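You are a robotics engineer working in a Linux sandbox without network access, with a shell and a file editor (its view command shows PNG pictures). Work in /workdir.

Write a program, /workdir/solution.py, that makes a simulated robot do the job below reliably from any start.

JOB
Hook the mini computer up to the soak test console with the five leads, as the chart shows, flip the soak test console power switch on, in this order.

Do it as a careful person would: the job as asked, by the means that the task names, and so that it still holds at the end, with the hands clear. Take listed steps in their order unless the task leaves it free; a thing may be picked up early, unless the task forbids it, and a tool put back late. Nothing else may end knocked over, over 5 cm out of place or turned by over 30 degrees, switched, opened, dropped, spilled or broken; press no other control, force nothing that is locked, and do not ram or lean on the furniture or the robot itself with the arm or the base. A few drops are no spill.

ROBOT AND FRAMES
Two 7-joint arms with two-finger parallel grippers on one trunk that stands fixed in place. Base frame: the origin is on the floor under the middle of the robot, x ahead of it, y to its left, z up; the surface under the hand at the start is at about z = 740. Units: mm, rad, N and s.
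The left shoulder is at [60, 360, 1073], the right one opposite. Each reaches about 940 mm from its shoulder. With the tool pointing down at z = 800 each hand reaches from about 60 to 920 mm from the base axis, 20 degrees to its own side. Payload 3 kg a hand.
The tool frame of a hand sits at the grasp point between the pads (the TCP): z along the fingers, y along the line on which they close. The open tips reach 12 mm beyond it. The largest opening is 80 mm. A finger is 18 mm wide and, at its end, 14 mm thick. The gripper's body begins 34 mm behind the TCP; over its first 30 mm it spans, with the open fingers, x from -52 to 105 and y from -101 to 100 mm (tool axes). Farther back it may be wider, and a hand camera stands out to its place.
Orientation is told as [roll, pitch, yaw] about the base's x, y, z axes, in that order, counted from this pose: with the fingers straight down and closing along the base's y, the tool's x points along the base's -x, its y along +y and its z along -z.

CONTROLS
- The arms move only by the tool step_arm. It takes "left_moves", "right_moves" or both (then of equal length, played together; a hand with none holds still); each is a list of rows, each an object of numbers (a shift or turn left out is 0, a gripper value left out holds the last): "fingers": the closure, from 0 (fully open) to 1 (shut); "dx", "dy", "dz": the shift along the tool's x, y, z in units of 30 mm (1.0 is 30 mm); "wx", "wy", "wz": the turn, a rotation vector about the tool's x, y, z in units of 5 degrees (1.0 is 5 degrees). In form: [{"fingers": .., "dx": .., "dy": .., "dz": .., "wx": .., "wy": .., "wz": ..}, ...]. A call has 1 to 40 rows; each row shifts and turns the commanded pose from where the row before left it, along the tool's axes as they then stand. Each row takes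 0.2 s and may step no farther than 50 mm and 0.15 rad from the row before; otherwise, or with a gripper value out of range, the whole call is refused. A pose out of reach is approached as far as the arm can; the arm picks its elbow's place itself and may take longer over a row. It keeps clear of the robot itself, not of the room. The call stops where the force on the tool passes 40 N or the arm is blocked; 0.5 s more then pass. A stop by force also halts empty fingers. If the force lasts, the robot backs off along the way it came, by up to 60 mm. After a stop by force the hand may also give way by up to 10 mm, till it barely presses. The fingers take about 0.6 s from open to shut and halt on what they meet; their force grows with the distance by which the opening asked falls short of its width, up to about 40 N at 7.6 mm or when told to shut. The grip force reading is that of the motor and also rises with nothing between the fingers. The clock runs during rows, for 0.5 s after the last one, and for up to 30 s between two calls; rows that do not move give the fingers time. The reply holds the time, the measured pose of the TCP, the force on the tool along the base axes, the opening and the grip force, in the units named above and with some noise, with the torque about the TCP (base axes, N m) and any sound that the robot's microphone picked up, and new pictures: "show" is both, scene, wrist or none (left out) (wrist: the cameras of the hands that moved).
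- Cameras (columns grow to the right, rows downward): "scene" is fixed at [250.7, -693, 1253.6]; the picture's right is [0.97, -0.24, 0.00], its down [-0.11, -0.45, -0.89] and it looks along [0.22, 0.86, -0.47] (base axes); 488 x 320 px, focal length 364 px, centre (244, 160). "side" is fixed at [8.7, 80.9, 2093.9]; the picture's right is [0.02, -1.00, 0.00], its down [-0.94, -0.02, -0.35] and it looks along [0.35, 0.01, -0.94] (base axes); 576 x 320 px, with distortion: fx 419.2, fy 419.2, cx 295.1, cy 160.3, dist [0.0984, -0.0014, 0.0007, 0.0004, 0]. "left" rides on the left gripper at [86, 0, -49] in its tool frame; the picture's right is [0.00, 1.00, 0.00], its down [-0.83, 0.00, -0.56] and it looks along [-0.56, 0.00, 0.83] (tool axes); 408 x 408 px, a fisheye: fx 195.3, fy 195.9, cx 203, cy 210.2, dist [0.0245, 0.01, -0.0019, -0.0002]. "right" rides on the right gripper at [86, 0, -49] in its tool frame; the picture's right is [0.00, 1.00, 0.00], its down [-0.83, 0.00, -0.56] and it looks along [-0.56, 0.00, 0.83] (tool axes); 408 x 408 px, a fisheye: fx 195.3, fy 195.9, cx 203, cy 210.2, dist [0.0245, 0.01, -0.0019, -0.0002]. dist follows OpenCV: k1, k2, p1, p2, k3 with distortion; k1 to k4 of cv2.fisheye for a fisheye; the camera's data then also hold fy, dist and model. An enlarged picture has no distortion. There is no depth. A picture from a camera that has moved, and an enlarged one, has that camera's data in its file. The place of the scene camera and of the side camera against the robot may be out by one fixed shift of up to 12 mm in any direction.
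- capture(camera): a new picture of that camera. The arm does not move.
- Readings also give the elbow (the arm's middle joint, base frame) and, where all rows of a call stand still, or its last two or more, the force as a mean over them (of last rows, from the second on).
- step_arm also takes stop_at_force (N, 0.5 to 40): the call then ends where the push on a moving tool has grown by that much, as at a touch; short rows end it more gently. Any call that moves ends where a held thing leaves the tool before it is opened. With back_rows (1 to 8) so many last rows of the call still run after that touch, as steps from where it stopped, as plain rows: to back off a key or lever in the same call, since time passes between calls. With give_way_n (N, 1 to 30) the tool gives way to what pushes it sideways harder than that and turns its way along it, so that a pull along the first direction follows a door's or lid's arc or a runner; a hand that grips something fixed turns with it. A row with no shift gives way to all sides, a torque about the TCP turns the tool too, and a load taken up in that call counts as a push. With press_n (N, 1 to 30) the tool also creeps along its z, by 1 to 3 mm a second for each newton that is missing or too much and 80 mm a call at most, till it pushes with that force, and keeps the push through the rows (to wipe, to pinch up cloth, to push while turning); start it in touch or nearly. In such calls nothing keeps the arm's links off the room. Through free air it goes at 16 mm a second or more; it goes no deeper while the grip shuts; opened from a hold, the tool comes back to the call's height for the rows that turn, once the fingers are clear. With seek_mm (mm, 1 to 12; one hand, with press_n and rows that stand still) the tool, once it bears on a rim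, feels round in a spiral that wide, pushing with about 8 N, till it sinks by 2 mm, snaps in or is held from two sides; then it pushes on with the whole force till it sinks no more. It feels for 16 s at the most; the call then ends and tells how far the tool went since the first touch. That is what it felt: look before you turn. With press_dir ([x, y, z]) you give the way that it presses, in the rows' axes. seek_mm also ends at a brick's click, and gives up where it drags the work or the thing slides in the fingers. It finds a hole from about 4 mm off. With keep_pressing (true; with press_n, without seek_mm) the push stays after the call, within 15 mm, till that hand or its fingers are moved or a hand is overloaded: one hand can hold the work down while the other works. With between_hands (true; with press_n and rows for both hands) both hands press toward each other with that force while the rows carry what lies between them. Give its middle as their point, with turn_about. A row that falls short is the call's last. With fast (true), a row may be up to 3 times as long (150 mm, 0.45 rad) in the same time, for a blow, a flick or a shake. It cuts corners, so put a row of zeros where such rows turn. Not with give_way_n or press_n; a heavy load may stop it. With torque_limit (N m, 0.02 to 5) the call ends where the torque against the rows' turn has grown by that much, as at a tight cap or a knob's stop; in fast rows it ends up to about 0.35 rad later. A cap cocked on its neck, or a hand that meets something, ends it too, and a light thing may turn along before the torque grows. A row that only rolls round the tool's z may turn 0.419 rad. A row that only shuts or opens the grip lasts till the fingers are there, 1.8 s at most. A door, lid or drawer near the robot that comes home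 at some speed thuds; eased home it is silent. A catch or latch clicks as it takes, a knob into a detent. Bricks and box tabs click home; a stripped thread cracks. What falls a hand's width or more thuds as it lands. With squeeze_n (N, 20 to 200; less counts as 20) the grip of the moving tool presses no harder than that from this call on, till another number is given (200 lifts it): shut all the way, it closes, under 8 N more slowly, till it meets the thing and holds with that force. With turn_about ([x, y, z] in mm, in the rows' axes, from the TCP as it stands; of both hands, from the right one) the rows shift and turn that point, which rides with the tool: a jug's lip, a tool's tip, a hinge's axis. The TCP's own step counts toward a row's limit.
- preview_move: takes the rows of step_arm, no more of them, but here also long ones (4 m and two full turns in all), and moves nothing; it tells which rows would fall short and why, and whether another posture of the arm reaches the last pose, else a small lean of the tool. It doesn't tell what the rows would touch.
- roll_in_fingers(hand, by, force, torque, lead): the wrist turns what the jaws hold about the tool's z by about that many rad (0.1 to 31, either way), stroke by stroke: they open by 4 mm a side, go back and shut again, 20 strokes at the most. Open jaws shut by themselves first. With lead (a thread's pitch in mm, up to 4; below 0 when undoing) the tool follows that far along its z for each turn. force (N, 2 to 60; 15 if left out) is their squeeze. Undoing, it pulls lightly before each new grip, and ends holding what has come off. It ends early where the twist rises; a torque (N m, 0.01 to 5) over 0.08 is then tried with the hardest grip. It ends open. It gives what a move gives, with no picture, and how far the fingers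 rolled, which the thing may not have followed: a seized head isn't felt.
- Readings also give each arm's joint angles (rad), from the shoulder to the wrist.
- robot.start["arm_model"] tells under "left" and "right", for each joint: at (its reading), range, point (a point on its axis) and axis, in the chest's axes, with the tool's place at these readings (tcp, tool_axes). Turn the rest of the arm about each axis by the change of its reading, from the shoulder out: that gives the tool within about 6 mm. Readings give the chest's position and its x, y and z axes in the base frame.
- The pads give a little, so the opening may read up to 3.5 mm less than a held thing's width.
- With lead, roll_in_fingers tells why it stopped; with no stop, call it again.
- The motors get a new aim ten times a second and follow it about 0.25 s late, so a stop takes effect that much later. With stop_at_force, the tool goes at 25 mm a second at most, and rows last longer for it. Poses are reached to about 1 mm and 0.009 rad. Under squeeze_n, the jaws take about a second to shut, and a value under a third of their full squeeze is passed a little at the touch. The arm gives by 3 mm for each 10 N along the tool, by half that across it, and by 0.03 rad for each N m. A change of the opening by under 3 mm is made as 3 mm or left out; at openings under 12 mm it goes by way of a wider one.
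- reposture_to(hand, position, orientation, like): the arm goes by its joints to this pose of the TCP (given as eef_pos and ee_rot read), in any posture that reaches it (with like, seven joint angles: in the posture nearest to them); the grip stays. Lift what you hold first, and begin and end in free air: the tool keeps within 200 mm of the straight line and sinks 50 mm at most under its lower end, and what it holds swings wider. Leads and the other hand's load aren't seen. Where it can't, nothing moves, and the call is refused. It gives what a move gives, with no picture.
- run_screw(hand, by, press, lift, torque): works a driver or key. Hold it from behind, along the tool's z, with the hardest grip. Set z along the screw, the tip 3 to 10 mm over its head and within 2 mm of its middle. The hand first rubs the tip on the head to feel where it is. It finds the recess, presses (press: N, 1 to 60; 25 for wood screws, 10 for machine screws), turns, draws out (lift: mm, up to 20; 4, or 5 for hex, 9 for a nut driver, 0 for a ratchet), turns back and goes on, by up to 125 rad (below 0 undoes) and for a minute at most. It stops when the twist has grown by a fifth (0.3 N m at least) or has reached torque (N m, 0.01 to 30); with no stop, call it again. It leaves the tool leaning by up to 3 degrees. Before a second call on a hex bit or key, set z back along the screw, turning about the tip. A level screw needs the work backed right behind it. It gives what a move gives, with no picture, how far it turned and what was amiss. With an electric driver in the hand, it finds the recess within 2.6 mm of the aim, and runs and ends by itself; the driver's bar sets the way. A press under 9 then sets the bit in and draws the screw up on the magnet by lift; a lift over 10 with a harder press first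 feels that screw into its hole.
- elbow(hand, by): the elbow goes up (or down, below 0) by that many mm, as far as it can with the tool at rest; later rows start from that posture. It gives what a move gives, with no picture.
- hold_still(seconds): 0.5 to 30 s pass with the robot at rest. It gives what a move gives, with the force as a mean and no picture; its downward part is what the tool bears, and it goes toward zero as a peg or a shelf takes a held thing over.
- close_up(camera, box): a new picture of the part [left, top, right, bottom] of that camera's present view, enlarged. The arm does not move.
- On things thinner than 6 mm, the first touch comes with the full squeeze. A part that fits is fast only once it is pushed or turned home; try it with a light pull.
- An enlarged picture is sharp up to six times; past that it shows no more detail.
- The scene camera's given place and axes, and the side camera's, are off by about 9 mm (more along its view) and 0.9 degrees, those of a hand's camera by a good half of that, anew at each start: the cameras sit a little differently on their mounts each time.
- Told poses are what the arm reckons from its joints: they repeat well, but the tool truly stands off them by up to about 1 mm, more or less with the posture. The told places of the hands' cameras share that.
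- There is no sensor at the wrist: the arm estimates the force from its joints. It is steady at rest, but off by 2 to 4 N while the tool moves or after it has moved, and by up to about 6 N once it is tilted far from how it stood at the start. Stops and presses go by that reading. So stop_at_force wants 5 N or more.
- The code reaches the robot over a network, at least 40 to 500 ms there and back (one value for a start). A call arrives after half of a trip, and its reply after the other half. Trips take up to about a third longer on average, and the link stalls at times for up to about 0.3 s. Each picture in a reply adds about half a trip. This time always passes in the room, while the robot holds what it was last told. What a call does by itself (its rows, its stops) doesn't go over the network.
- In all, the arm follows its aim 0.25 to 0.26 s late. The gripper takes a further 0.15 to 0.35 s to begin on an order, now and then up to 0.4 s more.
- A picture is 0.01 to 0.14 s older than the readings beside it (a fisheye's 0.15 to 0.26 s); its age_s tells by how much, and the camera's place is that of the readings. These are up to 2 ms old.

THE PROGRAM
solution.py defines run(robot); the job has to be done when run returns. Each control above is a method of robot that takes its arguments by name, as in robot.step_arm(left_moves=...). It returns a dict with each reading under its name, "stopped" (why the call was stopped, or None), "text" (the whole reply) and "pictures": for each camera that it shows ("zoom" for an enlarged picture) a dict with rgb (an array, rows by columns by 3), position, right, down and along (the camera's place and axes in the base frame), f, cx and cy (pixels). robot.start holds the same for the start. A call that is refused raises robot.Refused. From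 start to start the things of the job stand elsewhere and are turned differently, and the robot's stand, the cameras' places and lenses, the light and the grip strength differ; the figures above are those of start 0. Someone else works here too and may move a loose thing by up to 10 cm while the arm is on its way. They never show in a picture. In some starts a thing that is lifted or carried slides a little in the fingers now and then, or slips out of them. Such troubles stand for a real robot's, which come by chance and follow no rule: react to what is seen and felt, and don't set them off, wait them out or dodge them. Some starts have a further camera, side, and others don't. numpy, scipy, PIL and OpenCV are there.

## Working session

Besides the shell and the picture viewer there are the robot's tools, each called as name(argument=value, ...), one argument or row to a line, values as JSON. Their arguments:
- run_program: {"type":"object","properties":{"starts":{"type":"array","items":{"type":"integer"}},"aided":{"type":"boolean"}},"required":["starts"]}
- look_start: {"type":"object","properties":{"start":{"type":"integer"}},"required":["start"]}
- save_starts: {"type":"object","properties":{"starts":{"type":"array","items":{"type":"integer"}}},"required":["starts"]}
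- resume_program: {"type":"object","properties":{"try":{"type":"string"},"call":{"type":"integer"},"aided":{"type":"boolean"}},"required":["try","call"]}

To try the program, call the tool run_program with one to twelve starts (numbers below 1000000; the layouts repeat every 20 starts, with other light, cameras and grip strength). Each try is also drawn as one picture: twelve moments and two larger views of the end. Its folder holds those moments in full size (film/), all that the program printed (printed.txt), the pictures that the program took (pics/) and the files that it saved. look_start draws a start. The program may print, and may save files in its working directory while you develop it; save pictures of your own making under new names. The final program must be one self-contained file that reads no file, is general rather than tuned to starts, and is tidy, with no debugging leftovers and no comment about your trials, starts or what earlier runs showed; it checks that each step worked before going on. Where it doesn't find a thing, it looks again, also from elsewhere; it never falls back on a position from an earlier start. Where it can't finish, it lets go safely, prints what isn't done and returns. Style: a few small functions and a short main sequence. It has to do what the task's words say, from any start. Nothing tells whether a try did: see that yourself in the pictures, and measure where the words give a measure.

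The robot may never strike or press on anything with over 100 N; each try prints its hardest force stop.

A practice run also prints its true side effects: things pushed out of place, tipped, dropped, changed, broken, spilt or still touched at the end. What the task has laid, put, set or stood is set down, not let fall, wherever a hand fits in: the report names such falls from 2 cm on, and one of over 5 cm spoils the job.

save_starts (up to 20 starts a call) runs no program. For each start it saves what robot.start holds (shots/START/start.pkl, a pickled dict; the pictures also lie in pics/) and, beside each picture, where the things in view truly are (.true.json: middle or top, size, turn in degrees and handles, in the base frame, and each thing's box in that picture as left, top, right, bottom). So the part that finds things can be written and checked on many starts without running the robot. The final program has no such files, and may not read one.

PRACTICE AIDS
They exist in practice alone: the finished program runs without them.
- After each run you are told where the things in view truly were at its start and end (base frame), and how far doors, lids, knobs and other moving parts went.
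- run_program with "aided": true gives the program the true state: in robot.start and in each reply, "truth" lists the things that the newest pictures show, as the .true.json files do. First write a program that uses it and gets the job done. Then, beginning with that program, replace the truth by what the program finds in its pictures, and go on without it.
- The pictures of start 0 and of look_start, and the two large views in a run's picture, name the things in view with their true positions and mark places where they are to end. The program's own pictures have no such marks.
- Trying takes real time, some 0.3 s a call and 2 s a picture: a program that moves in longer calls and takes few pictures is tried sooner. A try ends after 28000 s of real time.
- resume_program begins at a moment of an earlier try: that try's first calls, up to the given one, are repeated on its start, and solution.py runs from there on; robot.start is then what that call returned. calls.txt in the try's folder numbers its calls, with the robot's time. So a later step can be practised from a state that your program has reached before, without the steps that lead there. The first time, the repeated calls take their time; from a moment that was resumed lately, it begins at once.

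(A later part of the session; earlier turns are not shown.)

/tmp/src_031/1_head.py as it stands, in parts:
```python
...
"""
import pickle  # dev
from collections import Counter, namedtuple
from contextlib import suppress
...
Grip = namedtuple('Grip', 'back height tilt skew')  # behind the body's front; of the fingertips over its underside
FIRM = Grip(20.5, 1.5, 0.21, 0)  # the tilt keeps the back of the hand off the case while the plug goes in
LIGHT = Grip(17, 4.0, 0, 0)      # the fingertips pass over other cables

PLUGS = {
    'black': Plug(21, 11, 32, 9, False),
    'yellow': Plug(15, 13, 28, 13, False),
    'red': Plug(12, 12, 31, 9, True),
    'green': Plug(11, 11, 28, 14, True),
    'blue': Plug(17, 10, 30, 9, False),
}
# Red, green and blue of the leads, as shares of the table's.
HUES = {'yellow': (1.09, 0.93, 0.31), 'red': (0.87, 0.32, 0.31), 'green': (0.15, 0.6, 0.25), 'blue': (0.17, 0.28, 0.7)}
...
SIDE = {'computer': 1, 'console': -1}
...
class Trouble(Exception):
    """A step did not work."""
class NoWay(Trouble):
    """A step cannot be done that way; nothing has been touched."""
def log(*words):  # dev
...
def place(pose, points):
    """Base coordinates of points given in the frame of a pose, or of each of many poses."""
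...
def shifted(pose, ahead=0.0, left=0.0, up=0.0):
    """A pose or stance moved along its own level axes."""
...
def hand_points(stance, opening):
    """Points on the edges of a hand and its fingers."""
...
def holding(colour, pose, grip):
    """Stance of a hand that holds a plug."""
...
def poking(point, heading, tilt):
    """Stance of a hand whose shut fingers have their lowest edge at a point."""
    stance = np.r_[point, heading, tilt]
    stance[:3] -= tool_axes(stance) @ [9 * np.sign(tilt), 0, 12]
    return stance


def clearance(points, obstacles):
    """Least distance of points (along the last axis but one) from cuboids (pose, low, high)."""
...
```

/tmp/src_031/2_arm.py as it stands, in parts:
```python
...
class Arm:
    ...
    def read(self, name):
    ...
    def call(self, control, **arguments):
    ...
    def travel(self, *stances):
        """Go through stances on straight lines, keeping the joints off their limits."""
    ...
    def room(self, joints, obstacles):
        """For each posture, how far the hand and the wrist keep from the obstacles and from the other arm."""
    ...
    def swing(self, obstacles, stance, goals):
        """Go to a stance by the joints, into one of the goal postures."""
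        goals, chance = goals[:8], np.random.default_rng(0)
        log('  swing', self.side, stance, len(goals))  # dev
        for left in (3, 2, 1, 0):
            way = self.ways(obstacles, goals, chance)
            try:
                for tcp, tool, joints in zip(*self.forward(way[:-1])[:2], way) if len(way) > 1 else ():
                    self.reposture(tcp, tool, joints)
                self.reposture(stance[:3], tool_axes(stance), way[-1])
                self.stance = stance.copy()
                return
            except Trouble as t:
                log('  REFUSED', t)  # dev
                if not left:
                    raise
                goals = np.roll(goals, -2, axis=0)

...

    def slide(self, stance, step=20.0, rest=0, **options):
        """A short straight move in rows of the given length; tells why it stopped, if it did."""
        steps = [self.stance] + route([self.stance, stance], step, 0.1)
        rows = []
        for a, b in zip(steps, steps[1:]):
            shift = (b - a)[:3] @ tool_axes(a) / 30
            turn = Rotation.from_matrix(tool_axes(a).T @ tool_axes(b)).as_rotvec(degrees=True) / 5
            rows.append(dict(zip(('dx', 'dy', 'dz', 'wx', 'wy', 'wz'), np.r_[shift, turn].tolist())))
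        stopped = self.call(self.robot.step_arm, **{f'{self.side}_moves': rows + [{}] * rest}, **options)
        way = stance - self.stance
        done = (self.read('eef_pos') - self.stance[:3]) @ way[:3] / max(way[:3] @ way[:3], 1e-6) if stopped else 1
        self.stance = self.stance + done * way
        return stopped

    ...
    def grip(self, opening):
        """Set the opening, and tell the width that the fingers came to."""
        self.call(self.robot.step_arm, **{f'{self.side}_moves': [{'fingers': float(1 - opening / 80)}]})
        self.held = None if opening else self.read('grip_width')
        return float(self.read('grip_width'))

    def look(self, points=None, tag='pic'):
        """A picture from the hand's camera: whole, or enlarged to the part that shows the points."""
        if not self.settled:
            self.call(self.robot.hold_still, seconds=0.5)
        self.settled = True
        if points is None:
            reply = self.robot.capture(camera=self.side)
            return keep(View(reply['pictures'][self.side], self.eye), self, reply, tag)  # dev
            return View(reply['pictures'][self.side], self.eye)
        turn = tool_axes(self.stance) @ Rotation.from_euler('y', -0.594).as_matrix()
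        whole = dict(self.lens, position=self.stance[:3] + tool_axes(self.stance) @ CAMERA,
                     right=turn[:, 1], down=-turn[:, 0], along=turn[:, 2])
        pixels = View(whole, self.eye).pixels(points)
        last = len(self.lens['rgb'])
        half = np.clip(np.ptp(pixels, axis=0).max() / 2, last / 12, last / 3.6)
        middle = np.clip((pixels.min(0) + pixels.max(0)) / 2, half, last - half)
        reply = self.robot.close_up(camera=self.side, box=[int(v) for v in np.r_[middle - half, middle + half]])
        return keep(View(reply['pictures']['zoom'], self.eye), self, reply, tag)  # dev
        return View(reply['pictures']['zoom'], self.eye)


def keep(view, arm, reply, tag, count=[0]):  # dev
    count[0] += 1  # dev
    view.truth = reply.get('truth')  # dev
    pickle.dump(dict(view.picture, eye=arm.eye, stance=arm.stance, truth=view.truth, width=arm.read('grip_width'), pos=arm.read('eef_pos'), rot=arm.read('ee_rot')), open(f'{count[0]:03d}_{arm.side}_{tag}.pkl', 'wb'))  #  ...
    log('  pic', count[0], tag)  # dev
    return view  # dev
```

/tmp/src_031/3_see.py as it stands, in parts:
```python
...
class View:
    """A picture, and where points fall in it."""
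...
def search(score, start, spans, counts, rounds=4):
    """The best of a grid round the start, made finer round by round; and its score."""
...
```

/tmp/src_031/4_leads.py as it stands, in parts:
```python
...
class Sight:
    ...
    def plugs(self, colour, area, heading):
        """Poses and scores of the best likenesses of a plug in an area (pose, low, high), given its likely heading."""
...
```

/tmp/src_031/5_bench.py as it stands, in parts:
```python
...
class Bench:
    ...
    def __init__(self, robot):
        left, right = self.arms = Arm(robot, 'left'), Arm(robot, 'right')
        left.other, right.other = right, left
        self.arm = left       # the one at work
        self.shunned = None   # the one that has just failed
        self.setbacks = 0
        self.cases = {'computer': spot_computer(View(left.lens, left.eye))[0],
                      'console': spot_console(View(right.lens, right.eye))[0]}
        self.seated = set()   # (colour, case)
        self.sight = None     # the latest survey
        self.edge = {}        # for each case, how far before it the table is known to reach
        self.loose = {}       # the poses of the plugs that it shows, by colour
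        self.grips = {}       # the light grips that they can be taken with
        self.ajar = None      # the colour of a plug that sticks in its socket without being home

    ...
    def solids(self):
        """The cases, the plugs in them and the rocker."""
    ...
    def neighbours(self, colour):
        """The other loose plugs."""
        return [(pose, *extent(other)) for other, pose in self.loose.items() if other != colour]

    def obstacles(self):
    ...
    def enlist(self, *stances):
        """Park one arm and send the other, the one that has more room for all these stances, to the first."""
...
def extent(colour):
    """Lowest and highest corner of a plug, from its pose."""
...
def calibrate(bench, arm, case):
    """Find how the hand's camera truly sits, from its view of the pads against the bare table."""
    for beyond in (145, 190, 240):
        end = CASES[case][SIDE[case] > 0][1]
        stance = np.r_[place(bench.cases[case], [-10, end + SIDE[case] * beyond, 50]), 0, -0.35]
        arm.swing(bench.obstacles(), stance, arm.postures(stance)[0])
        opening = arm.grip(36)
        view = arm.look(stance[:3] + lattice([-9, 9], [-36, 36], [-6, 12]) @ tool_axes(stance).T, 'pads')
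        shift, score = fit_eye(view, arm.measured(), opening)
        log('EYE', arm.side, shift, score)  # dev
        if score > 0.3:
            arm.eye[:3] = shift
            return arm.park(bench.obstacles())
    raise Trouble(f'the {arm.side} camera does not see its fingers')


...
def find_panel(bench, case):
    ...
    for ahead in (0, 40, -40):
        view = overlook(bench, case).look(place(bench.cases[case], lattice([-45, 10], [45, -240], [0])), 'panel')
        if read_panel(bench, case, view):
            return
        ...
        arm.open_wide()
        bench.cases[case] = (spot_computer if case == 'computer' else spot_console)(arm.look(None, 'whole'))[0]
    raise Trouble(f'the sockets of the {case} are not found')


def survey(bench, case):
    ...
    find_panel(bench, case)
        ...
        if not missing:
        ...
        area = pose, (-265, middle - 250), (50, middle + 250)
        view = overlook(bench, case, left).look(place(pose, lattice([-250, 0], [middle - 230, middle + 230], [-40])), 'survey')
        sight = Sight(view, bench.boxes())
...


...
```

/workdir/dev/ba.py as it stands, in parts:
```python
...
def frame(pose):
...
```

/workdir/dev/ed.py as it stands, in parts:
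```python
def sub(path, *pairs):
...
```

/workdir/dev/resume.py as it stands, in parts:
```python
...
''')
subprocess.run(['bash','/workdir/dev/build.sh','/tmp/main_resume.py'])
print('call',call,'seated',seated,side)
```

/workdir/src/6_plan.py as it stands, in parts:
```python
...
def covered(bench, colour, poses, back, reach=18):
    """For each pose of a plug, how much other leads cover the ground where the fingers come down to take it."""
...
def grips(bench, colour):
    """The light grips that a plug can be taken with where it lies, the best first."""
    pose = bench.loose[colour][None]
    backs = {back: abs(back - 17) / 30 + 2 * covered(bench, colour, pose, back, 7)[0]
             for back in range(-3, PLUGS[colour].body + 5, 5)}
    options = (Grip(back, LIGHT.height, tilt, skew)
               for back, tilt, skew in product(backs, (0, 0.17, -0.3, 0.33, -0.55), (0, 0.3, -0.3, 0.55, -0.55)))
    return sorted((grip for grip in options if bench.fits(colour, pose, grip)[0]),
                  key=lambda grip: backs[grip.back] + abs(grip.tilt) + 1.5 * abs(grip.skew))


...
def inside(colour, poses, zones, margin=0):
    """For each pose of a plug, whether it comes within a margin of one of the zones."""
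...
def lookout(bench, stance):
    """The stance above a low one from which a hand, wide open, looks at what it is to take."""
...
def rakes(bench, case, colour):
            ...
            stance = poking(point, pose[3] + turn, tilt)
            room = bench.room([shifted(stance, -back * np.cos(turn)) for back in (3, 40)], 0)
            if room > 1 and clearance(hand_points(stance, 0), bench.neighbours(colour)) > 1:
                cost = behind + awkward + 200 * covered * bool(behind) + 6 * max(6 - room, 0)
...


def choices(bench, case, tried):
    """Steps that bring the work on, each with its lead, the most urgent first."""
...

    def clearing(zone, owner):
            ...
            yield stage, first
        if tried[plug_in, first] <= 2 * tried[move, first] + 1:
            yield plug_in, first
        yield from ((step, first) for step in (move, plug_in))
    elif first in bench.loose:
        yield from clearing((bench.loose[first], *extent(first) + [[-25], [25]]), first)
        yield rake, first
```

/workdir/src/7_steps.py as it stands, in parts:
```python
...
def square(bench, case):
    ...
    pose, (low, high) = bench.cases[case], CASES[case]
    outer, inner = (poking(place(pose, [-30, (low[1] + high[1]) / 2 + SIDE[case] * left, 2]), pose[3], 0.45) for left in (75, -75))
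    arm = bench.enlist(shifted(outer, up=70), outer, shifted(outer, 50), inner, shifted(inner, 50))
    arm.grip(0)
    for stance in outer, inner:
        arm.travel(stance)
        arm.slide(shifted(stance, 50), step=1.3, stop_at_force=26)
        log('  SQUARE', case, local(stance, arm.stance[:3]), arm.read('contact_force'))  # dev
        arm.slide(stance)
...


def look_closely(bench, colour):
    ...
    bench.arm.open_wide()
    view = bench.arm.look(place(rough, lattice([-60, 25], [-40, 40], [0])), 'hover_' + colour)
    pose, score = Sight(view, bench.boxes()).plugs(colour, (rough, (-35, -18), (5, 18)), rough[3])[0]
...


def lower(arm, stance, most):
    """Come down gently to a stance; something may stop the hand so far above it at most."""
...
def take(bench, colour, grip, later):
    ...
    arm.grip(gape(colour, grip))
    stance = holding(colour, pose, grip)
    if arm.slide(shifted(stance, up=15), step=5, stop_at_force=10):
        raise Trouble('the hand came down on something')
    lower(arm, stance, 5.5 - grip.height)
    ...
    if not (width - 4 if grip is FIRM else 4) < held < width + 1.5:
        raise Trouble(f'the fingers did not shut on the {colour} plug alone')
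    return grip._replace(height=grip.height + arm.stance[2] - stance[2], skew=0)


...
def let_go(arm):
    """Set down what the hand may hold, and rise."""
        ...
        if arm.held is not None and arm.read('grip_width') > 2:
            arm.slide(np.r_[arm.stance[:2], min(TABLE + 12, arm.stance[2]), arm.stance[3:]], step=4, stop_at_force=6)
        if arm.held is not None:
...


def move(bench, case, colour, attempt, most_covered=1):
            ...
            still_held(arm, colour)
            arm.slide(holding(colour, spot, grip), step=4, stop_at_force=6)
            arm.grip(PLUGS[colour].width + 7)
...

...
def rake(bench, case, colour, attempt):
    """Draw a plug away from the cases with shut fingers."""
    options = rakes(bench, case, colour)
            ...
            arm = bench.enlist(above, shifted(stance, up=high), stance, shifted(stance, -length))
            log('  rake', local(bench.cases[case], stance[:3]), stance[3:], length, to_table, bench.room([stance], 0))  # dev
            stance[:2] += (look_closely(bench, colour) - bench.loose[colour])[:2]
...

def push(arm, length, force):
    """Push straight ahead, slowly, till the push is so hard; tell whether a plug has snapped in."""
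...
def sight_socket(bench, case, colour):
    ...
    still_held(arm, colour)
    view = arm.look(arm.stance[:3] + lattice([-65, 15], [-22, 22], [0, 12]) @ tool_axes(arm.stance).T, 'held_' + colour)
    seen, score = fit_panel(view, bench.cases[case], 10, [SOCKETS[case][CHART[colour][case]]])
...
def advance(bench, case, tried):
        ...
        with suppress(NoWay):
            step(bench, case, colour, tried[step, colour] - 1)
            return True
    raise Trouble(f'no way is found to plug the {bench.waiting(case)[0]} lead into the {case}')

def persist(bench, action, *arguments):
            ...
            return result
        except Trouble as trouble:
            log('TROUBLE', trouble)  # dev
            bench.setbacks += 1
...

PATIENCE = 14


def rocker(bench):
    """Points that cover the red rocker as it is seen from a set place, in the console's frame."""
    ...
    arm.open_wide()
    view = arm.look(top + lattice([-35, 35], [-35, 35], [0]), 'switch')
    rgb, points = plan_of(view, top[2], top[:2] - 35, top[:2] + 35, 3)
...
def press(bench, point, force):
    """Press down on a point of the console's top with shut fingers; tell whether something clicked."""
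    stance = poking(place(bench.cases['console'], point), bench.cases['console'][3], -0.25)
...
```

View /workdir/v/b.png

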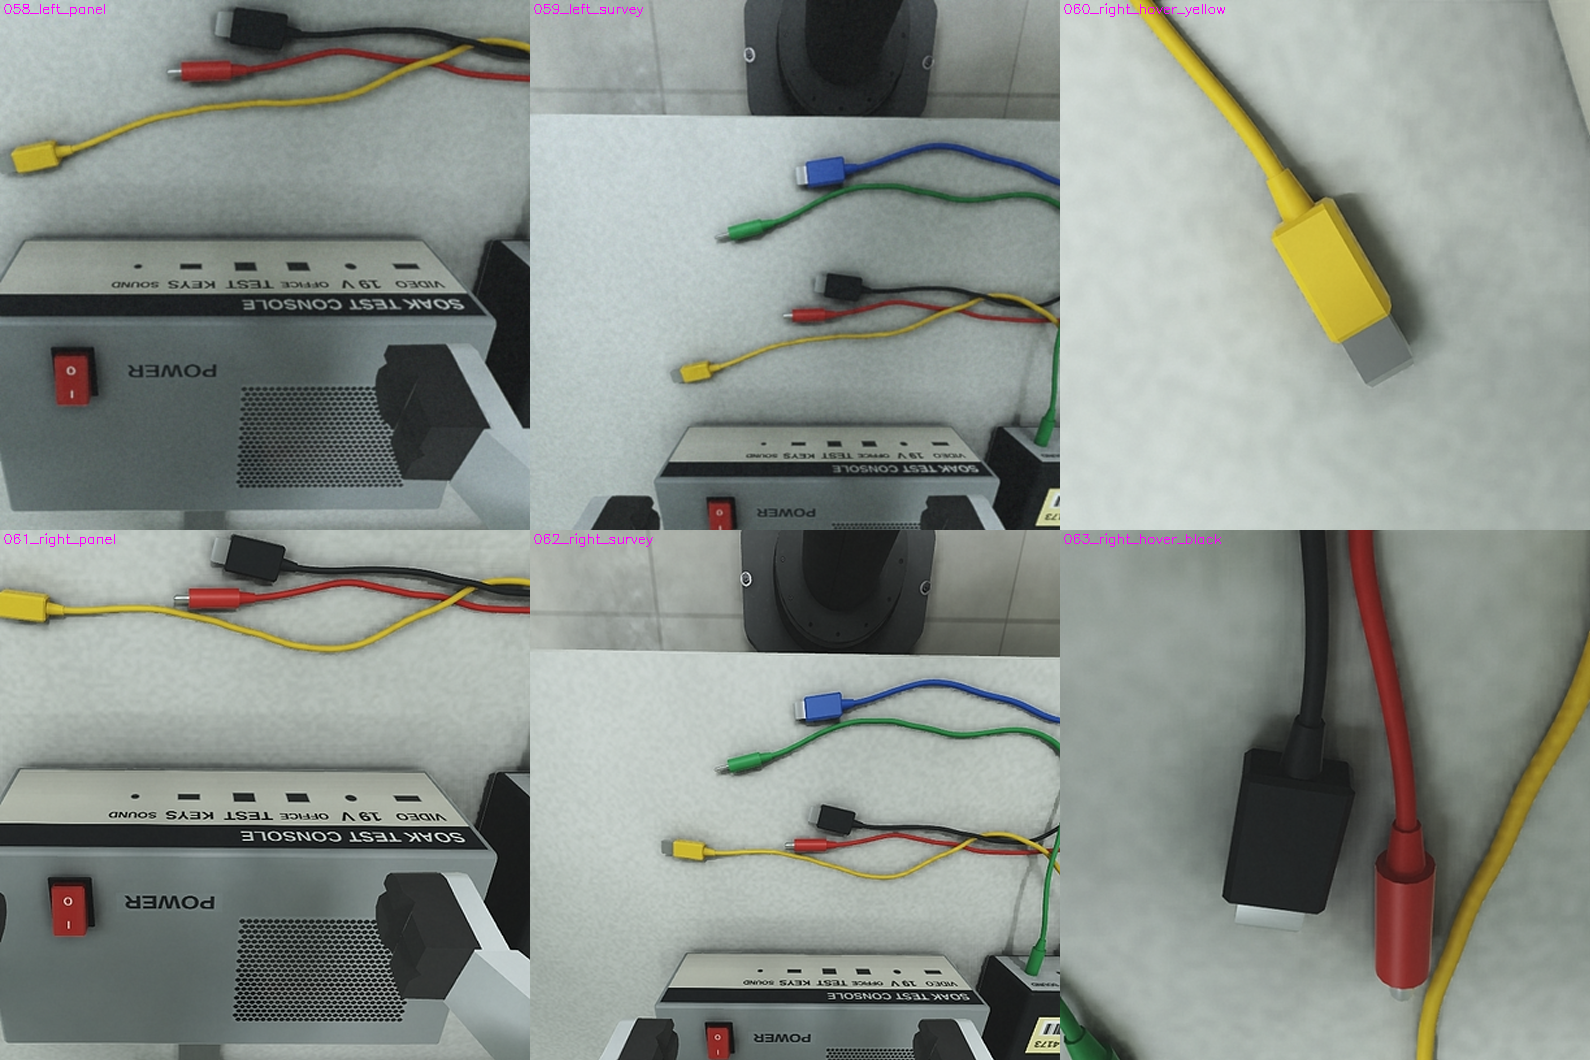

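View /workdir/v/a.png

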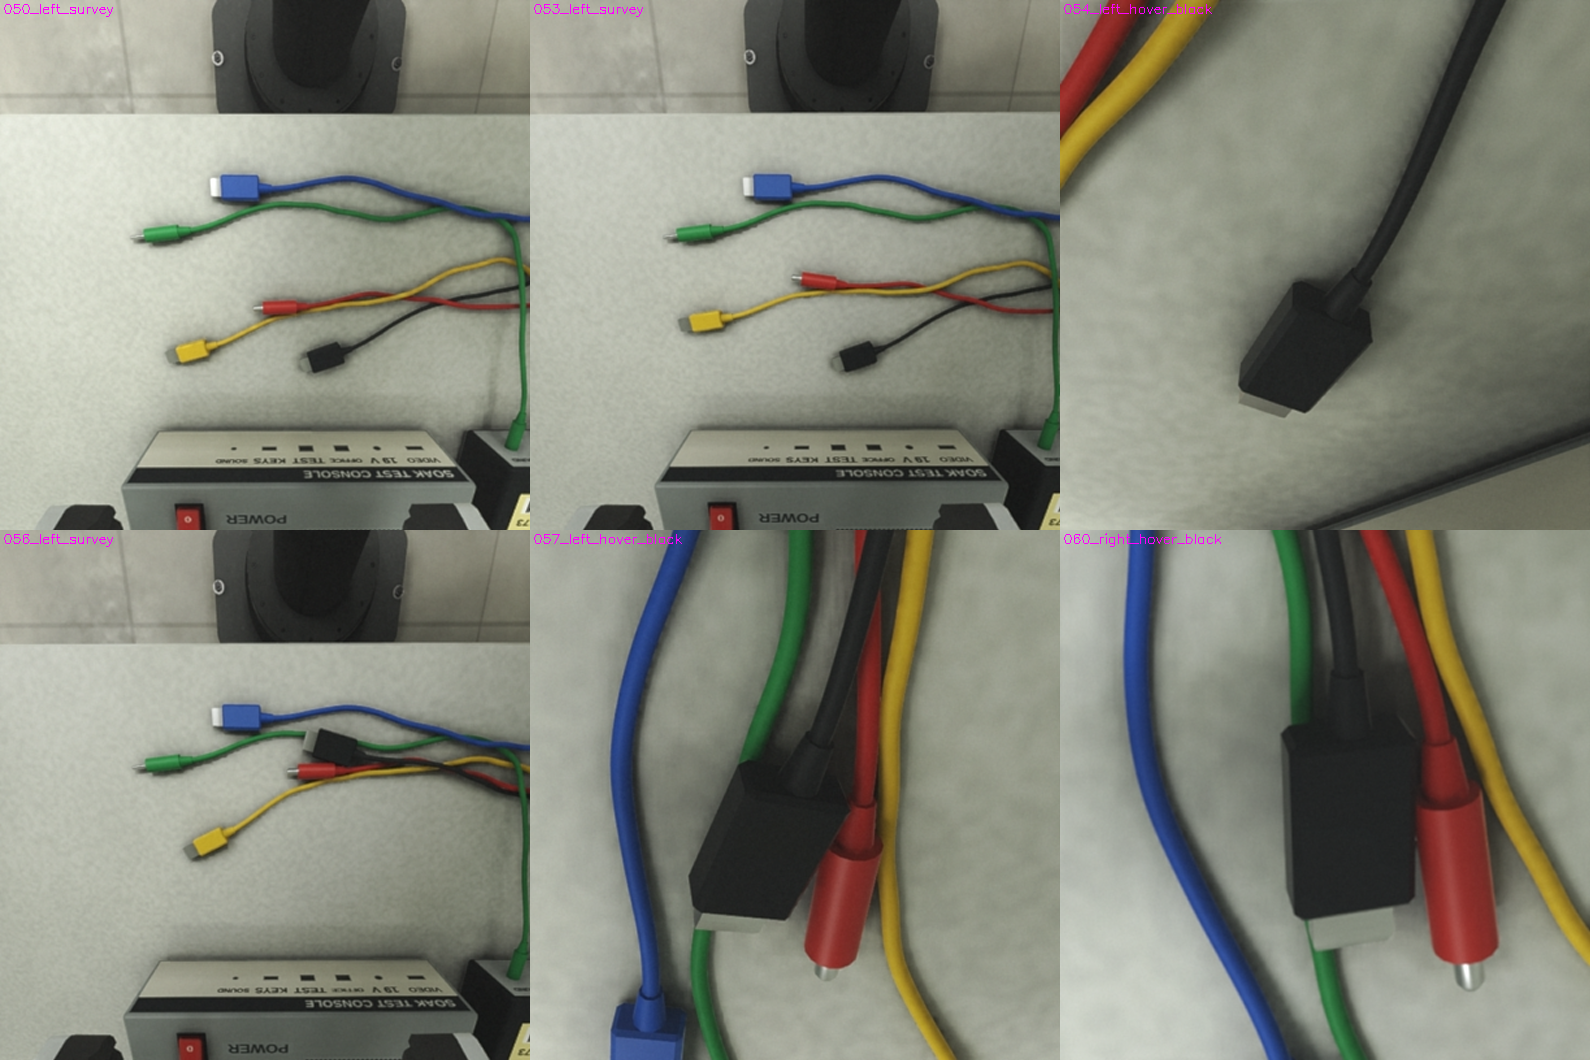

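```bash
cd /workdir; cat > dev/t_f.py <<'E'
import sys,glob,re
for d in sorted(sum([glob.glob(f'/workdir/runs/{a}*') for a in sys.argv[2:]],[])):
    step='';last='';pic=0
    for l in open(d+'/log.txt'):
        w=l.split()
        if not w: continue
        if w[0]=='STEP': step=' '.join(w[1:4])
        if w[0]=='pic': pic=w[1]
        if w[0] in 'lr':
            m=re.search(r'limit at (\d+\.?\d*)',l)
            if m and float(m.group(1))>float(sys.argv[1]): print(d.split('/')[-1],pic,step,'after',last,m.group(1),re.sub(' +',' ',l)[8:110])
        else: last=w[0]
E
python dev/t_f.py 38 028 031; grep -h "stop" runs/031_start24/log.txt | head -3 | cut -c1-400; grep -h SQUARE runs/031*/log.txt | head -0; grep -h "  held" runs/031*/log.txt | awk '{print $(NF-1)}' | sort -n | uniq -c | tail -20
```

```text
028_start23 30 plug_in green computer after pushed 40 373.4 [579.9 289.5 790.5] [-0.16 -0.17 0.12] F [ 0.3 -0.4 -0.3] w 9.9 q [-0.2 0.47 0.29 2.41 0. 0.08 0
028_start23 106 plug_in green console after SWITCH 40 1369.1 [627.5 -6.9 853.8] [ 0. 0.25 -0.09] F [-1.3 0.7 -0.9] w 0.0 q [0.5 0.78 0.06 1.44 0.07 1.15 0.4
028_start29 25 plug_in green computer after SEEK 64 242.7 [585.1 170.1 792.1] [-0.15 -0.15 0.11] F [0.7 0.9 2.7] w 9.6 q [ 1.36 0.86 -0.96 2.17 1.43 0.67 
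028_start37 19 plug_in green computer after SEEK 40 229.8 [479.1 125.6 791. ] [-0.14 -0.18 0. ] F [-1.4 -1.2 0.9] w 9.5 q [ 1.62 0.69 -0.93 2.41 1.54 0.49
031_start22 70 plug_in black console after SEEK 41 848.2 [472.3 37. 792.8] [ 0.01 -0.19 0.02] F [-3.7 2.1 2.7] w 20.2 q [ 1.31 0.53 -0.52 2.36 0.48 0.22 
031_start24 4  after way 104 38.9 [629. -57.2 798.2] [ 0. -0.44 -0.05] F [ 1.1 -2.1 -1.9] w 1.3 q [ 1.03 0.82 -0.4 1.82 -0.03 0.21 
031_start24 4  after SQUARE 40 47.4 [627.9 96.6 799.9] [ 0. -0.44 -0.04] F [-0.1 -3.1 0.7] w 0.0 q [ 0.81 0.65 -0.37 2.16 -0.09 -0.02
031_start27 4  after way 84 40.9 [474.1 -51.6 800.4] [-0. -0.45 -0.02] F [-1.7 1. -3.6] w 0.0 q [ 1.32 0.6 -0.54 2.24 -0.5 0.09 1.
031_start27 4  after SQUARE 40 49.9 [468.6 102. 799.3] [ 0. -0.44 -0.02] F [-1.4 0.3 -1.6] w 0.0 q [ 1.4 0.56 -0.83 2.59 -0.53 -0.23 
031_start27 64 plug_in black console after SEEK 41 742.7 [472.1 148.5 787.4] [-0. -0.2 0.01] F [-3.8 1.6 -0.6] w 20.2 q [-1.31 -0.93 2.04 2.44 1.55 0.63 
031_start30 5  after SQUARE 74 87.0 [480. 214. 798.2] [ 0.01 -0.45 -0.09] F [-1. 0.5 -0.5] w 0.7 q [ 1.43 0.6 -0.81 2.44 2.22 0.16 -1
031_start33 5  after way 40 79.3 [475.8 236.5 800.8] [-0.01 -0.45 0.07] F [-0.5 0.5 0.1] w 0.1 q [ 1.67 0.77 -1. 2.52 2.09 0.3 -1.
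031_start33 5  after SQUARE 40 88.5 [484. 84.8 801.3] [-0. -0.45 0.07] F [-1.1 1. 1.3] w 0.0 q [ 1.55 0.66 -0.66 2.38 1.34 -0.01 -0.2
031_start35 4  after SQUARE 41 43.9 [585.9 38.1 798.6] [ 0. -0.44 0. ] F [-1.6 0.3 0.1] w 10.0 q [ 0.98 0.64 -0.44 2.16 -0.35 0.03 1.
031_start35 5  after way 40 67.5 [568.9 341.3 800.3] [-0. -0.44 0.02] F [-1.5 0.4 -0.3] w 2.2 q [-0.83 0.59 0.68 2.32 -1.96 0.25 1
031_start35 67 move green console after hover 48 687.8 [559.6 -44.3 760.7] [ 0. -0.33 -0.19] F [ 0.1 -0.6 3.7] w 10.4 q [-1.48 -1.17 2.19 1.88 1.41 0.5
031_start37 5  after SQUARE 46 90.1 [479.2 151.5 797.5] [ 0.01 -0.45 -0.06] F [-0.5 -0.1 0.5] w 0.0 q [ 1.54 0.66 -0.77 2.38 2.03 0.1
031_start37 51 stage black console after to 40 628.4 [ 373.1 -104.3 756.7] [ 0. -0. -1.48] F [-0.6 -1. 0.4] w 20.0 q [ 1.58 0.54 -0.68 2.55 1.14 0.36
031_start38 4  after SQUARE 40 47.5 [518.2 39.8 798.2] [ 0.01 -0.45 0.07] F [-0.8 0. 1.4] w 1.0 q [ 1.25 0.59 -0.62 2.34 -0.41 -0.01 
031_start39 4  after SQUARE 40 44.8 [584.6 9.3 798.6] [ 0.01 -0.44 -0.05] F [-1.2 0.1 1.6] w 9.8 q [ 0.98 0.66 -0.41 2.11 -0.34 0.06 
    l step 38.9 [629.  -57.2 798.2] [ 0.   -0.44 -0.05] F [ 1.1 -2.1 -1.9] w 1.3 q [ 1.03  0.82 -0.4   1.82 -0.03  0.21  0.77] stopped in row 28 (left hand): the force on the tool passed its limit at 104 N (the readings are from after th 
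    l step 47.4 [627.9  96.6 799.9] [ 0.   -0.44 -0.04] F [-0.1 -3.1  0.7] w 0.0 q [ 0.81  0.65 -0.37  2.16 -0.09 -0.02  0.61] stopped in row 22 (left hand): the force on the tool passed its limit at 40 N (the readings are from after the 
    l step 68.5 [632.8 408.9 795.5] [-0.   -0.43 -0.04] F [-0.1 -2.2  1.9] w 0.0 q [-0.24  0.56  0.12  2.34 -0.11 -0.18 -0.09] stopped in row 23 (left hand): the force on the tool changed by as much as was asked; the commanded pose now l 
    229 0.0
      1 2.09
      1 2.49
```

```bash
cd /workdir; awk '/pic 67 /,/pic 68 /' runs/031_start35/log.txt | sed 's/  */ /g' | cut -c1-230; echo; awk '/pic 51 /,/pic 52 /' runs/031_start37/log.txt | sed 's/  */ /g' | cut -c1-230; python dev/t_show.py 031_start35 3 1.2 66 67 69
```

```text
 pic 67 hover_green
 hover green [ 0.31 -1.15 0. ] -0.01 0.74 truly [-2.53 -2.05 0.5 0.03]
 l step 682.0 [559.7 -42.7 820.5] [ 0. -0.33 -0.17] F [ 0.5 -0.1 -0.3] w 24.1 q [-1.41 -1.09 2.08 1.94 1.3 0.64 -0.19] 
 l step 684.6 [559.5 -44.2 773.1] [ 0. -0.33 -0.18] F [-0.4 -0.1 -0.1] w 24.1 q [-1.46 -1.15 2.17 1.89 1.37 0.59 -0.23] 
 l step 686.6 [560. -43.7 758.3] [ 0. -0.33 -0.18] F [-1.1 0. -0.1] w 24.1 q [-1.48 -1.18 2.19 1.87 1.4 0.57 -0.24] 
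 l step 687.8 [559.6 -44.3 760.7] [ 0. -0.33 -0.19] F [ 0.1 -0.6 3.7] w 10.4 q [-1.48 -1.17 2.19 1.88 1.41 0.57 -0.26] stopped in row 1 (left hand): the force on the tool passed its limit at 48 N (the readings are from after the 
 held green Grip(back=32, height=4.0, tilt=0.33, skew=0.3) 0.0 -0.6
 to [-115. -196. -36.5] -1.42 Grip(back=32, height=np.float64(4.0), tilt=0.33, skew=0)
 l repo 688.7 [560. -43. 780.2] [ 0. -0.33 -0.19] F [ 0.8 0.7 -1.2] w 10.0 q [-1.46 -1.13 2.17 1.9 1.36 0.57 -0.25] 
 l repo 689.8 [500. -43.4 780. ] [ 0. -0.33 -0.18] F [ 0.5 -0.3 -0.2] w 10.0 q [-1.32 -1.06 2.17 2.05 1.4 0.52 -0.22] 
 l repo 691.5 [493.3 -55.2 780.7] [ 0. -0.33 -0.59] F [ 0. 0.7 -0.7] w 10.0 q [-1.36 -1. 2.2 2.05 1.55 0.54 -0.78] 
 l repo 692.9 [486.8 -68.2 780.4] [ 0. -0.33 -1.01] F [0.4 0.9 0.2] w 10.0 q [-1.37 -1. 2.18 2.04 1.63 0.68 -1.26] 
 l repo 694.3 [480.1 -80.7 780.6] [-0.01 -0.33 -1.42] F [0.1 0.4 1.2] w 10.0 q [-1.42 -0.98 2.19 2. 1.59 0.82 -1.65] 
 l step 696.2 [479.8 -80.2 758.3] [-0.01 -0.33 -1.42] F [-0.7 0.3 0.6] w 10.0 q [-1.45 -1.02 2.22 1.98 1.63 0.81 -1.67] 
 l step 697.4 [479.7 -80.1 758.4] [-0. -0.34 -1.42] F [-0.8 0.3 0.2] w 18.1 q [-1.45 -1.02 2.22 1.98 1.65 0.8 -1.68] 
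 l step 698.9 [479.9 -80. 829.8] [-0. -0.34 -1.42] F [-0.3 0.1 0.3] w 18.1 q [-1.35 -0.89 2.09 2.05 1.5 0.85 -1.6 ] 
 offer left 1.18
 swing left [496.74 -56.12 982. 0. -0.2 ] 8
 way attempt 0 dist 2.01 slack 0.84 room 38.96
 l repo 700.4 [487. -91. 864.4] [-0.17 -0.25 -1.08] F [ 0.5 0.6 -0.4] w 18.1 q [-1.36 -0.88 2.03 1.98 1.36 0.99 -1.16] 
 l repo 701.8 [492.3 -89.8 900.7] [-0.24 -0.08 -0.75] F [ 2. 0.1 -0.1] w 18.1 q [-1.37 -0.88 1.94 1.91 1.22 1.15 -0.71] 
 l repo 703.3 [495.1 -77.9 939.8] [-0.18 0.1 -0.4 ] F [ 0.4 -0.4 -0.2] w 18.1 q [-1.37 -0.9 1.85 1.83 1.09 1.33 -0.27] 
 l repo 704.7 [496.8 -56. 981.7] [0. 0.2 0.01] F [0.2 0.8 0.4] w 18.1 q [-1.37 -0.91 1.77 1.76 0.96 1.5 0.17] 
 l step 706.4 [497. -56. 981.6] [0. 0.2 0. ] F [0.2 0.8 0.4] w 79.9 q [-1.37 -0.91 1.77 1.76 0.96 1.5 0.17] 
 l hold 707.5 [497. -56. 981.6] [0. 0.2 0. ] F [0.2 0.8 0.5] w 79.9 q [-1.37 -0.91 1.77 1.76 0.96 1.5 0.17] 
 pic 68 panel

 pic 51 hover_black
 hover black [-1.5 2.9 0. ] 0.04 0.98 truly [ 1.74 0.61 -0.5 0.01]
 r step 617.5 [ 365.6 -107.1 818. ] [ 0. 0. -1.47] F [ 0. 0.8 -0.1] w 28.1 q [ 1.73 0.27 -0.9 2.69 0.66 0.35 1.69] 
 r step 620.4 [ 367.4 -106.4 770.8] [ 0. -0. -1.43] F [ 0.4 -1.1 -0.4] w 28.1 q [ 1.48 0.43 -0.59 2.61 0.95 0.29 1.43] 
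 r step 622.4 [ 367.2 -106.6 756.3] [ 0. -0. -1.43] F [ 0.5 -1.1 0.5] w 28.1 q [ 1.42 0.47 -0.53 2.58 1.02 0.27 1.36] 
 r step 623.8 [ 367. -106.6 756.6] [ 0. -0. -1.43] F [ 0.1 -0.9 0. ] w 20.0 q [ 1.42 0.47 -0.53 2.59 1.02 0.27 1.37] 
 held black Grip(back=17, height=4.0, tilt=0, skew=0) 0.0 -1.0
 to [-120. -164. -36.5] -1.49 Grip(back=17, height=np.float64(4.0), tilt=0, skew=0)
 r repo 625.1 [ 367.4 -106.1 778.1] [ 0. -0. -1.43] F [ 0.4 -0.2 -0.6] w 20.0 q [ 1.59 0.43 -0.7 2.62 0.97 0.33 1.41] 
 r repo 626.2 [ 373.5 -104.3 778.2] [ 0. -0. -1.48] F [ 0.9 -0.3 -0.6] w 20.0 q [ 1.66 0.48 -0.77 2.59 1.04 0.38 1.42] 
 r step 628.4 [ 373.1 -104.3 756.7] [ 0. -0. -1.48] F [-0.6 -1. 0.4] w 20.0 q [ 1.58 0.54 -0.68 2.55 1.14 0.36 1.34] stopped in row 6 (right hand): the force on the tool passed its limit at 40 N (the readings are from after the 
 r step 629.8 [ 373.1 -104.3 756.8] [ 0. -0. -1.48] F [ 0.1 -0.6 0.1] w 27.9 q [ 1.58 0.54 -0.68 2.55 1.14 0.36 1.34] 
 r step 631.6 [ 372.9 -104.4 829.6] [ 0. -0. -1.48] F [ 1.5 0.5 -0.8] w 27.9 q [ 1.9 0.31 -1.07 2.67 0.72 0.42 1.66] 
 offer right 0.64
 swing right [391.97 -97.62 982. 0. -0.2 ] 8
 way attempt 0 dist 1.53 slack 0.56 room 43.95
 r repo 634.0 [391.9 -97.9 982.3] [0. 0.2 0. ] F [ 0.4 -0.2 -1.1] w 27.9 q [ 1.63 -0.3 -0.99 2.48 -0.15 0.99 0.77] 
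 r step 635.8 [391.8 -97.8 981.8] [ 0. 0.2 -0. ] F [-0.1 -0.6 -1.2] w 79.7 q [ 1.63 -0.3 -0.99 2.48 -0.15 0.99 0.77] 
 r hold 637.1 [391.8 -97.8 981.8] [ 0. 0.2 -0. ] F [-0.5 -0.4 -1.1] w 79.7 q [ 1.63 -0.3 -0.99 2.48 -0.15 0.99 0.77] 
 pic 52 panel
```

View /workdir/v/a.png

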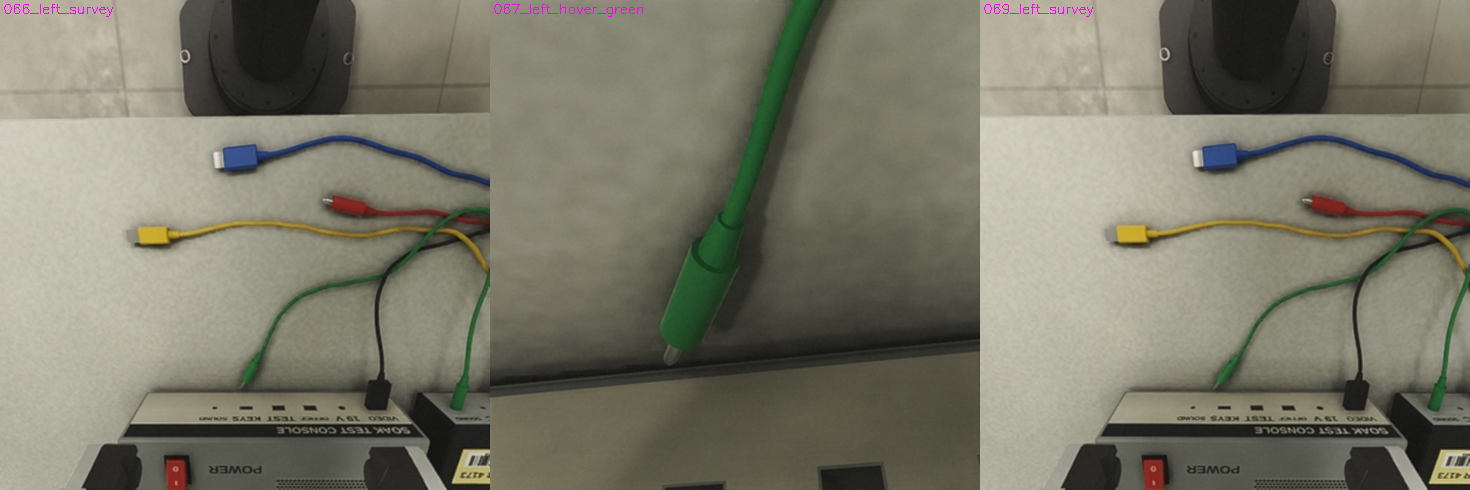

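```bash
cd /workdir; cat dev/ed.py; cat > /tmp/e1.py <<'E'
import sys; sys.path.insert(0,'/workdir/dev')
from ed import sub
sub('1_head.py', "import pickle  # dev\n", "import pickle, sys  # dev\n",
 "LIGHT = Grip(17, 4.0, 0, 0)      # the fingertips pass over other cables\n",
 "LIGHT = Grip(17, 4.0, 0, 0)      # the fingertips pass over other cables\nNARROW = 4                       # the opening with which the fingertips push things\nPATIENCE = 40                    # so many setbacks are put up with\n",
 '"""Stance of a hand whose shut fingers have their lowest edge at a point."""','"""Stance of a hand whose fingers have their lowest edge at a point."""')
sub('2_arm.py', "except Trouble as t:\n                log('  REFUSED', t)  # dev", "except Trouble:\n                log('  REFUSED', sys.exc_info()[1])  # dev",
'''        self.call(self.robot.step_arm, **{f'{self.side}_moves': [{'fingers': float(1 - opening / 80)}]})
        self.held = None if opening else self.read('grip_width')
''','''        stopped = self.call(self.robot.step_arm, **{f'{self.side}_moves': [{'fingers': float(1 - opening / 80)}]})
        self.held = None if opening else self.read('grip_width')
        if stopped and not opening:
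            raise Trouble('the fingers were stopped as they shut')
''',
"def look(self, points=None, tag='pic'):","def look(self, points=None):",
"self.eye), self, reply, tag)  # dev\n            return View(reply['pictures'][self.side]","self.eye), self, reply)  # dev\n            return View(reply['pictures'][self.side]",
"self.eye), self, reply, tag)  # dev\n        return View(reply['pictures']['zoom']","self.eye), self, reply)  # dev\n        return View(reply['pictures']['zoom']",
"def keep(view, arm, reply, tag, count=[0]):  # dev\n","def keep(view, arm, reply, count=[0]):  # dev\n    frame = sys._getframe(2)  # dev\n    tag = {'calibrate': 'pads', 'find_panel': 'panel', 'look_closely': 'hover_{colour}', 'sight_socket': 'held_{colour}', 'rocker': 'switch'}.get(frame.f_code.co_name, frame.f_code.co_name).format(**frame.f_locals)  # dev\n",
"def slide(self, stance, step=20.0, rest=0, **options):","def slide(self, stance, step=20.0, **options):",
"rows + [{}] * rest}","rows}")
sub('5_bench.py', ", 'pads')",")", ", 'panel')",")", "arm.look(None, 'whole')","arm.look()", ", 'survey')",")",
"        self.ajar = None      # the colour","        self.balked = []      # (colour, grip) that failed since the last step that worked\n        self.ajar = None      # the colour",
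'''        """The other loose plugs."""
        return [(pose, *extent(other)) for other, pose in self.loose.items() if other != colour]
''','''        """The other loose plugs, and the sleeves behind them."""
        others = [(other, pose) for other, pose in self.loose.items() if other != colour]
        return ([(pose, *extent(other)) for other, pose in others]
                + [(shifted(pose, -PLUGS[other].body), *SLEEVE) for other, pose in others])
''')
sub('1_head.py', "# Red, green and blue of", "SLEEVE = np.array([[-14, -3.5, -3.5], [0, 3.5, 3.5]])  # lowest and highest corner, from the back of a plug's body\n# Red, green and blue of")
sub('6_plan.py',
'''    pose = bench.loose[colour][None]
    backs = {back: abs(back - 17) / 30 + 2 * covered(bench, colour, pose, back, 7)[0]
             for back in range(-3, PLUGS[colour].body + 5, 5)}
    options = (Grip(back, LIGHT.height, tilt, skew)
               for back, tilt, skew in product(backs, (0, 0.17, -0.3, 0.33, -0.55), (0, 0.3, -0.3, 0.55, -0.55)))
''','''    pose, body = bench.loose[colour][None], PLUGS[colour].body
    failed = [grip.back for other, grip in bench.balked if other == colour and grip != FIRM]
    backs = {back: abs(back - 17) / 30 + 2 * covered(bench, colour, pose, back, 7)[0]
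             for back in range(-3, body + 5, 5) if all(abs(back - other) > 7 for other in failed)}
    options = (Grip(back, LIGHT.height, tilt, skew)
               for back, tilt, skew in product(backs, (0, 0.17, -0.3, 0.33, -0.55), (0, 0.3, -0.3, 0.55, -0.55))
               if max(tilt * (back + 5 - body), tilt * (back - 5)) < 1.7)  # the fingers' low edge is beside the body
''',
"for back in (3, 40)], 0)\n            if room > 1 and clearance(hand_points(stance, 0),","for back in (3, 40)], NARROW)\n            if room > 1 and clearance(hand_points(stance, NARROW),",
'''def choices(bench, case, tried):''','''def shoves(bench, colour):
    """Ways to push a plug back by its tip, past the plugs beside it: where the fingers start and end."""
    pose, plug = bench.loose[colour], PLUGS[colour]
    for left, turn, tilt in product((0, 6, -6), (np.pi / 2, -np.pi / 2), (0, 0.3)):
        heading = (pose[3] + turn + np.pi) % (2 * np.pi) - np.pi
        start, end = (poking(place(pose, [plug.tip + ahead, left, 4.5 - plug.height / 2]), heading, tilt)
                      for ahead in (22, -32))
        swept = np.vstack([hand_points(stance, NARROW) for stance in np.linspace(start, end, 8)])
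        if clearance(swept, bench.solids()) > 3 and clearance(swept, bench.neighbours(colour)) > 0:
            yield start, end


def choices(bench, case, tried):''',
'''        if tried[plug_in, first] <= 2 * tried[move, first] + 1:
            yield plug_in, first
        yield from ((step, first) for step in (move, plug_in))
    elif first in bench.loose:
        yield from clearing((bench.loose[first], *extent(first) + [[-25], [25]]), first)
        yield rake, first
''','''        if tried[plug_in, first] <= 2 * tried[move, first] + 1 and (first, FIRM) not in bench.balked:
            yield plug_in, first
        yield from ((step, first) for step in (move, plug_in))
    if first in bench.loose:
        around = bench.loose[first], *extent(first) + [[-25], [25]]
        crowd = [colour for colour in outermost if inside(colour, bench.loose[colour][None], [around])]
        remedies = [(move, colour) for colour in crowd if colour in free and colour != first]
        remedies += [(shove, colour) for colour in sorted(crowd, key=lambda colour: colour != first)] + [(rake, first)]
        yield from sorted(remedies, key=lambda remedy: tried[remedy] // (1 + (remedy[0] is move)))
''')
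sub('7_steps.py',
'''    outer, inner = (poking(place(pose, [-30, (low[1] + high[1]) / 2 + SIDE[case] * left, 2]), pose[3], 0.45) for left in (75, -75))
    arm = bench.enlist(shifted(outer, up=70), outer, shifted(outer, 50), inner, shifted(inner, 50))
    arm.grip(0)
    for stance in outer, inner:
        arm.travel(stance)
        arm.slide(shifted(stance, 50), step=1.3, stop_at_force=26)
''','''    outer, inner = (poking(place(pose, [-26, left, 2]), pose[3], 0.45) for left in (high[1] - 35, low[1] + 35)[::SIDE[case]])
    arm = bench.enlist(shifted(outer, up=70), outer, shifted(outer, 50), inner, shifted(inner, 50))
    arm.grip(24)
    for stance in outer, inner, outer:
        arm.travel(stance)
        arm.slide(shifted(stance, 50), step=1.3, stop_at_force=26)
''',
", 'hover_' + colour)",")", ", 'held_' + colour)",")", ", 'switch')",")",
'''    stance = holding(colour, pose, grip)
    if arm.slide(''','''    stance = holding(colour, pose, grip)
    bench.balked.append((colour, grip))
    if arm.slide(''',
"        raise Trouble(f'the fingers did not shut on the {colour} plug alone')\n","        raise Trouble(f'the fingers did not shut on the {colour} plug alone')\n    bench.balked.clear()\n",
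"arm.stance[3:]], step=4, stop_at_force=6)","arm.stance[3:]], step=2.5, stop_at_force=6)",
"arm.slide(holding(colour, spot, grip), step=4, stop_at_force=6)","arm.slide(shifted(holding(colour, spot, grip), up=1), step=2.5, stop_at_force=6)",
'"""Draw a plug away from the cases with shut fingers."""','"""Draw a plug away from the cases with the fingertips."""',
"bench.room([stance], 0))  # dev","bench.room([stance], NARROW))  # dev",
"            arm.grip(0)\n            arm.travel(shifted(stance, 9 * out","            arm.grip(NARROW)\n            arm.travel(shifted(stance, 9 * out",
'''def push(arm, length, force):''','''def shove(bench, case, colour, attempt):
    """Push a plug back along its cable with the fingertips."""
    for start, end in shoves(bench, colour):
        with suppress(NoWay):
            arm = bench.enlist(lookout(bench, start), start, end)
            log('  shove', start, end)  # dev
            arm.grip(NARROW)
            lower(arm, start, 4)
            arm.slide(end + [0, 0, arm.stance[2] - start[2] + 0.5, 0, 0], step=4, stop_at_force=12)
            return let_go(arm)
    raise NoWay(f'the fingers cannot get before the {colour} plug')


def push(arm, length, force):''',
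'''            step(bench, case, colour, tried[step, colour] - 1)
            return True''','''            step(bench, case, colour, tried[step, colour] - 1)
            bench.balked.clear()
            return True''',
"except Trouble as trouble:\n            log('TROUBLE', trouble)  # dev","except Trouble:\n            log('TROUBLE', sys.exc_info()[1])  # dev",
"PATIENCE = 14\n\n\n","",
"with shut fingers; tell whether something clicked","with the fingertips; tell whether something clicked",
"    arm.grip(0)\n    arm.travel(shifted(stance, up=10))","    arm.grip(NARROW)\n    arm.travel(shifted(stance, up=10))")
E
python /tmp/e1.py; bash dev/build.sh; grep -n "rest=" src/*.py; cat dev/t_rk.py
```

```text
def sub(path, *pairs):
    s = open('/workdir/src/' + path).read()
    for a, b in zip(pairs[::2], pairs[1::2]):
        assert s.count(a) == 1, (path, s.count(a), a)
        s = s.replace(a, b)
    open('/workdir/src/' + path, 'w').write(s)
import sys; run,k,case,colour=sys.argv[1:5]; sys.argv=['',run]
from t_show import *
import solution; solution.log=lambda *a: None
k=int(k); b=Bench.__new__(Bench); b.cases=cases_at(d,k); b.seated={(c,'computer') for c in PLUGS} if case=='console' else set()
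p=L(glob.glob(f'{d}/{k:03d}_*.pkl')[0]); v=View(p,p['eye']); b.sight=Sight(v,b.boxes()); m=-100+40*SIDE[case]; b.edge={case:200}
b.loose={}
for c in PLUGS:
    q,sc=b.sight.plugs(c,(b.cases[case],(-265,m-250),(50,m+250)),1.2*SIDE[case])[0]; b.loose[c]=q; print(c,local(b.cases[case],q[:3]),round(q[3],2),round(sc,2),len(b.sight.cable(c,q)),len(grips(b,c)))
for st,l,t in rakes(b,case,colour)[:6]: print(local(b.cases[case],st[:3]),st[3:],l,t,b.room([st],0))
P=np.vstack([b.sight.cable(c,q) for c,q in b.loose.items()])
mont([draw(v,P,2),cv2.resize(paint(b.sight),None,fx=2,fy=2)],2,'v/a.png',0.7)
```

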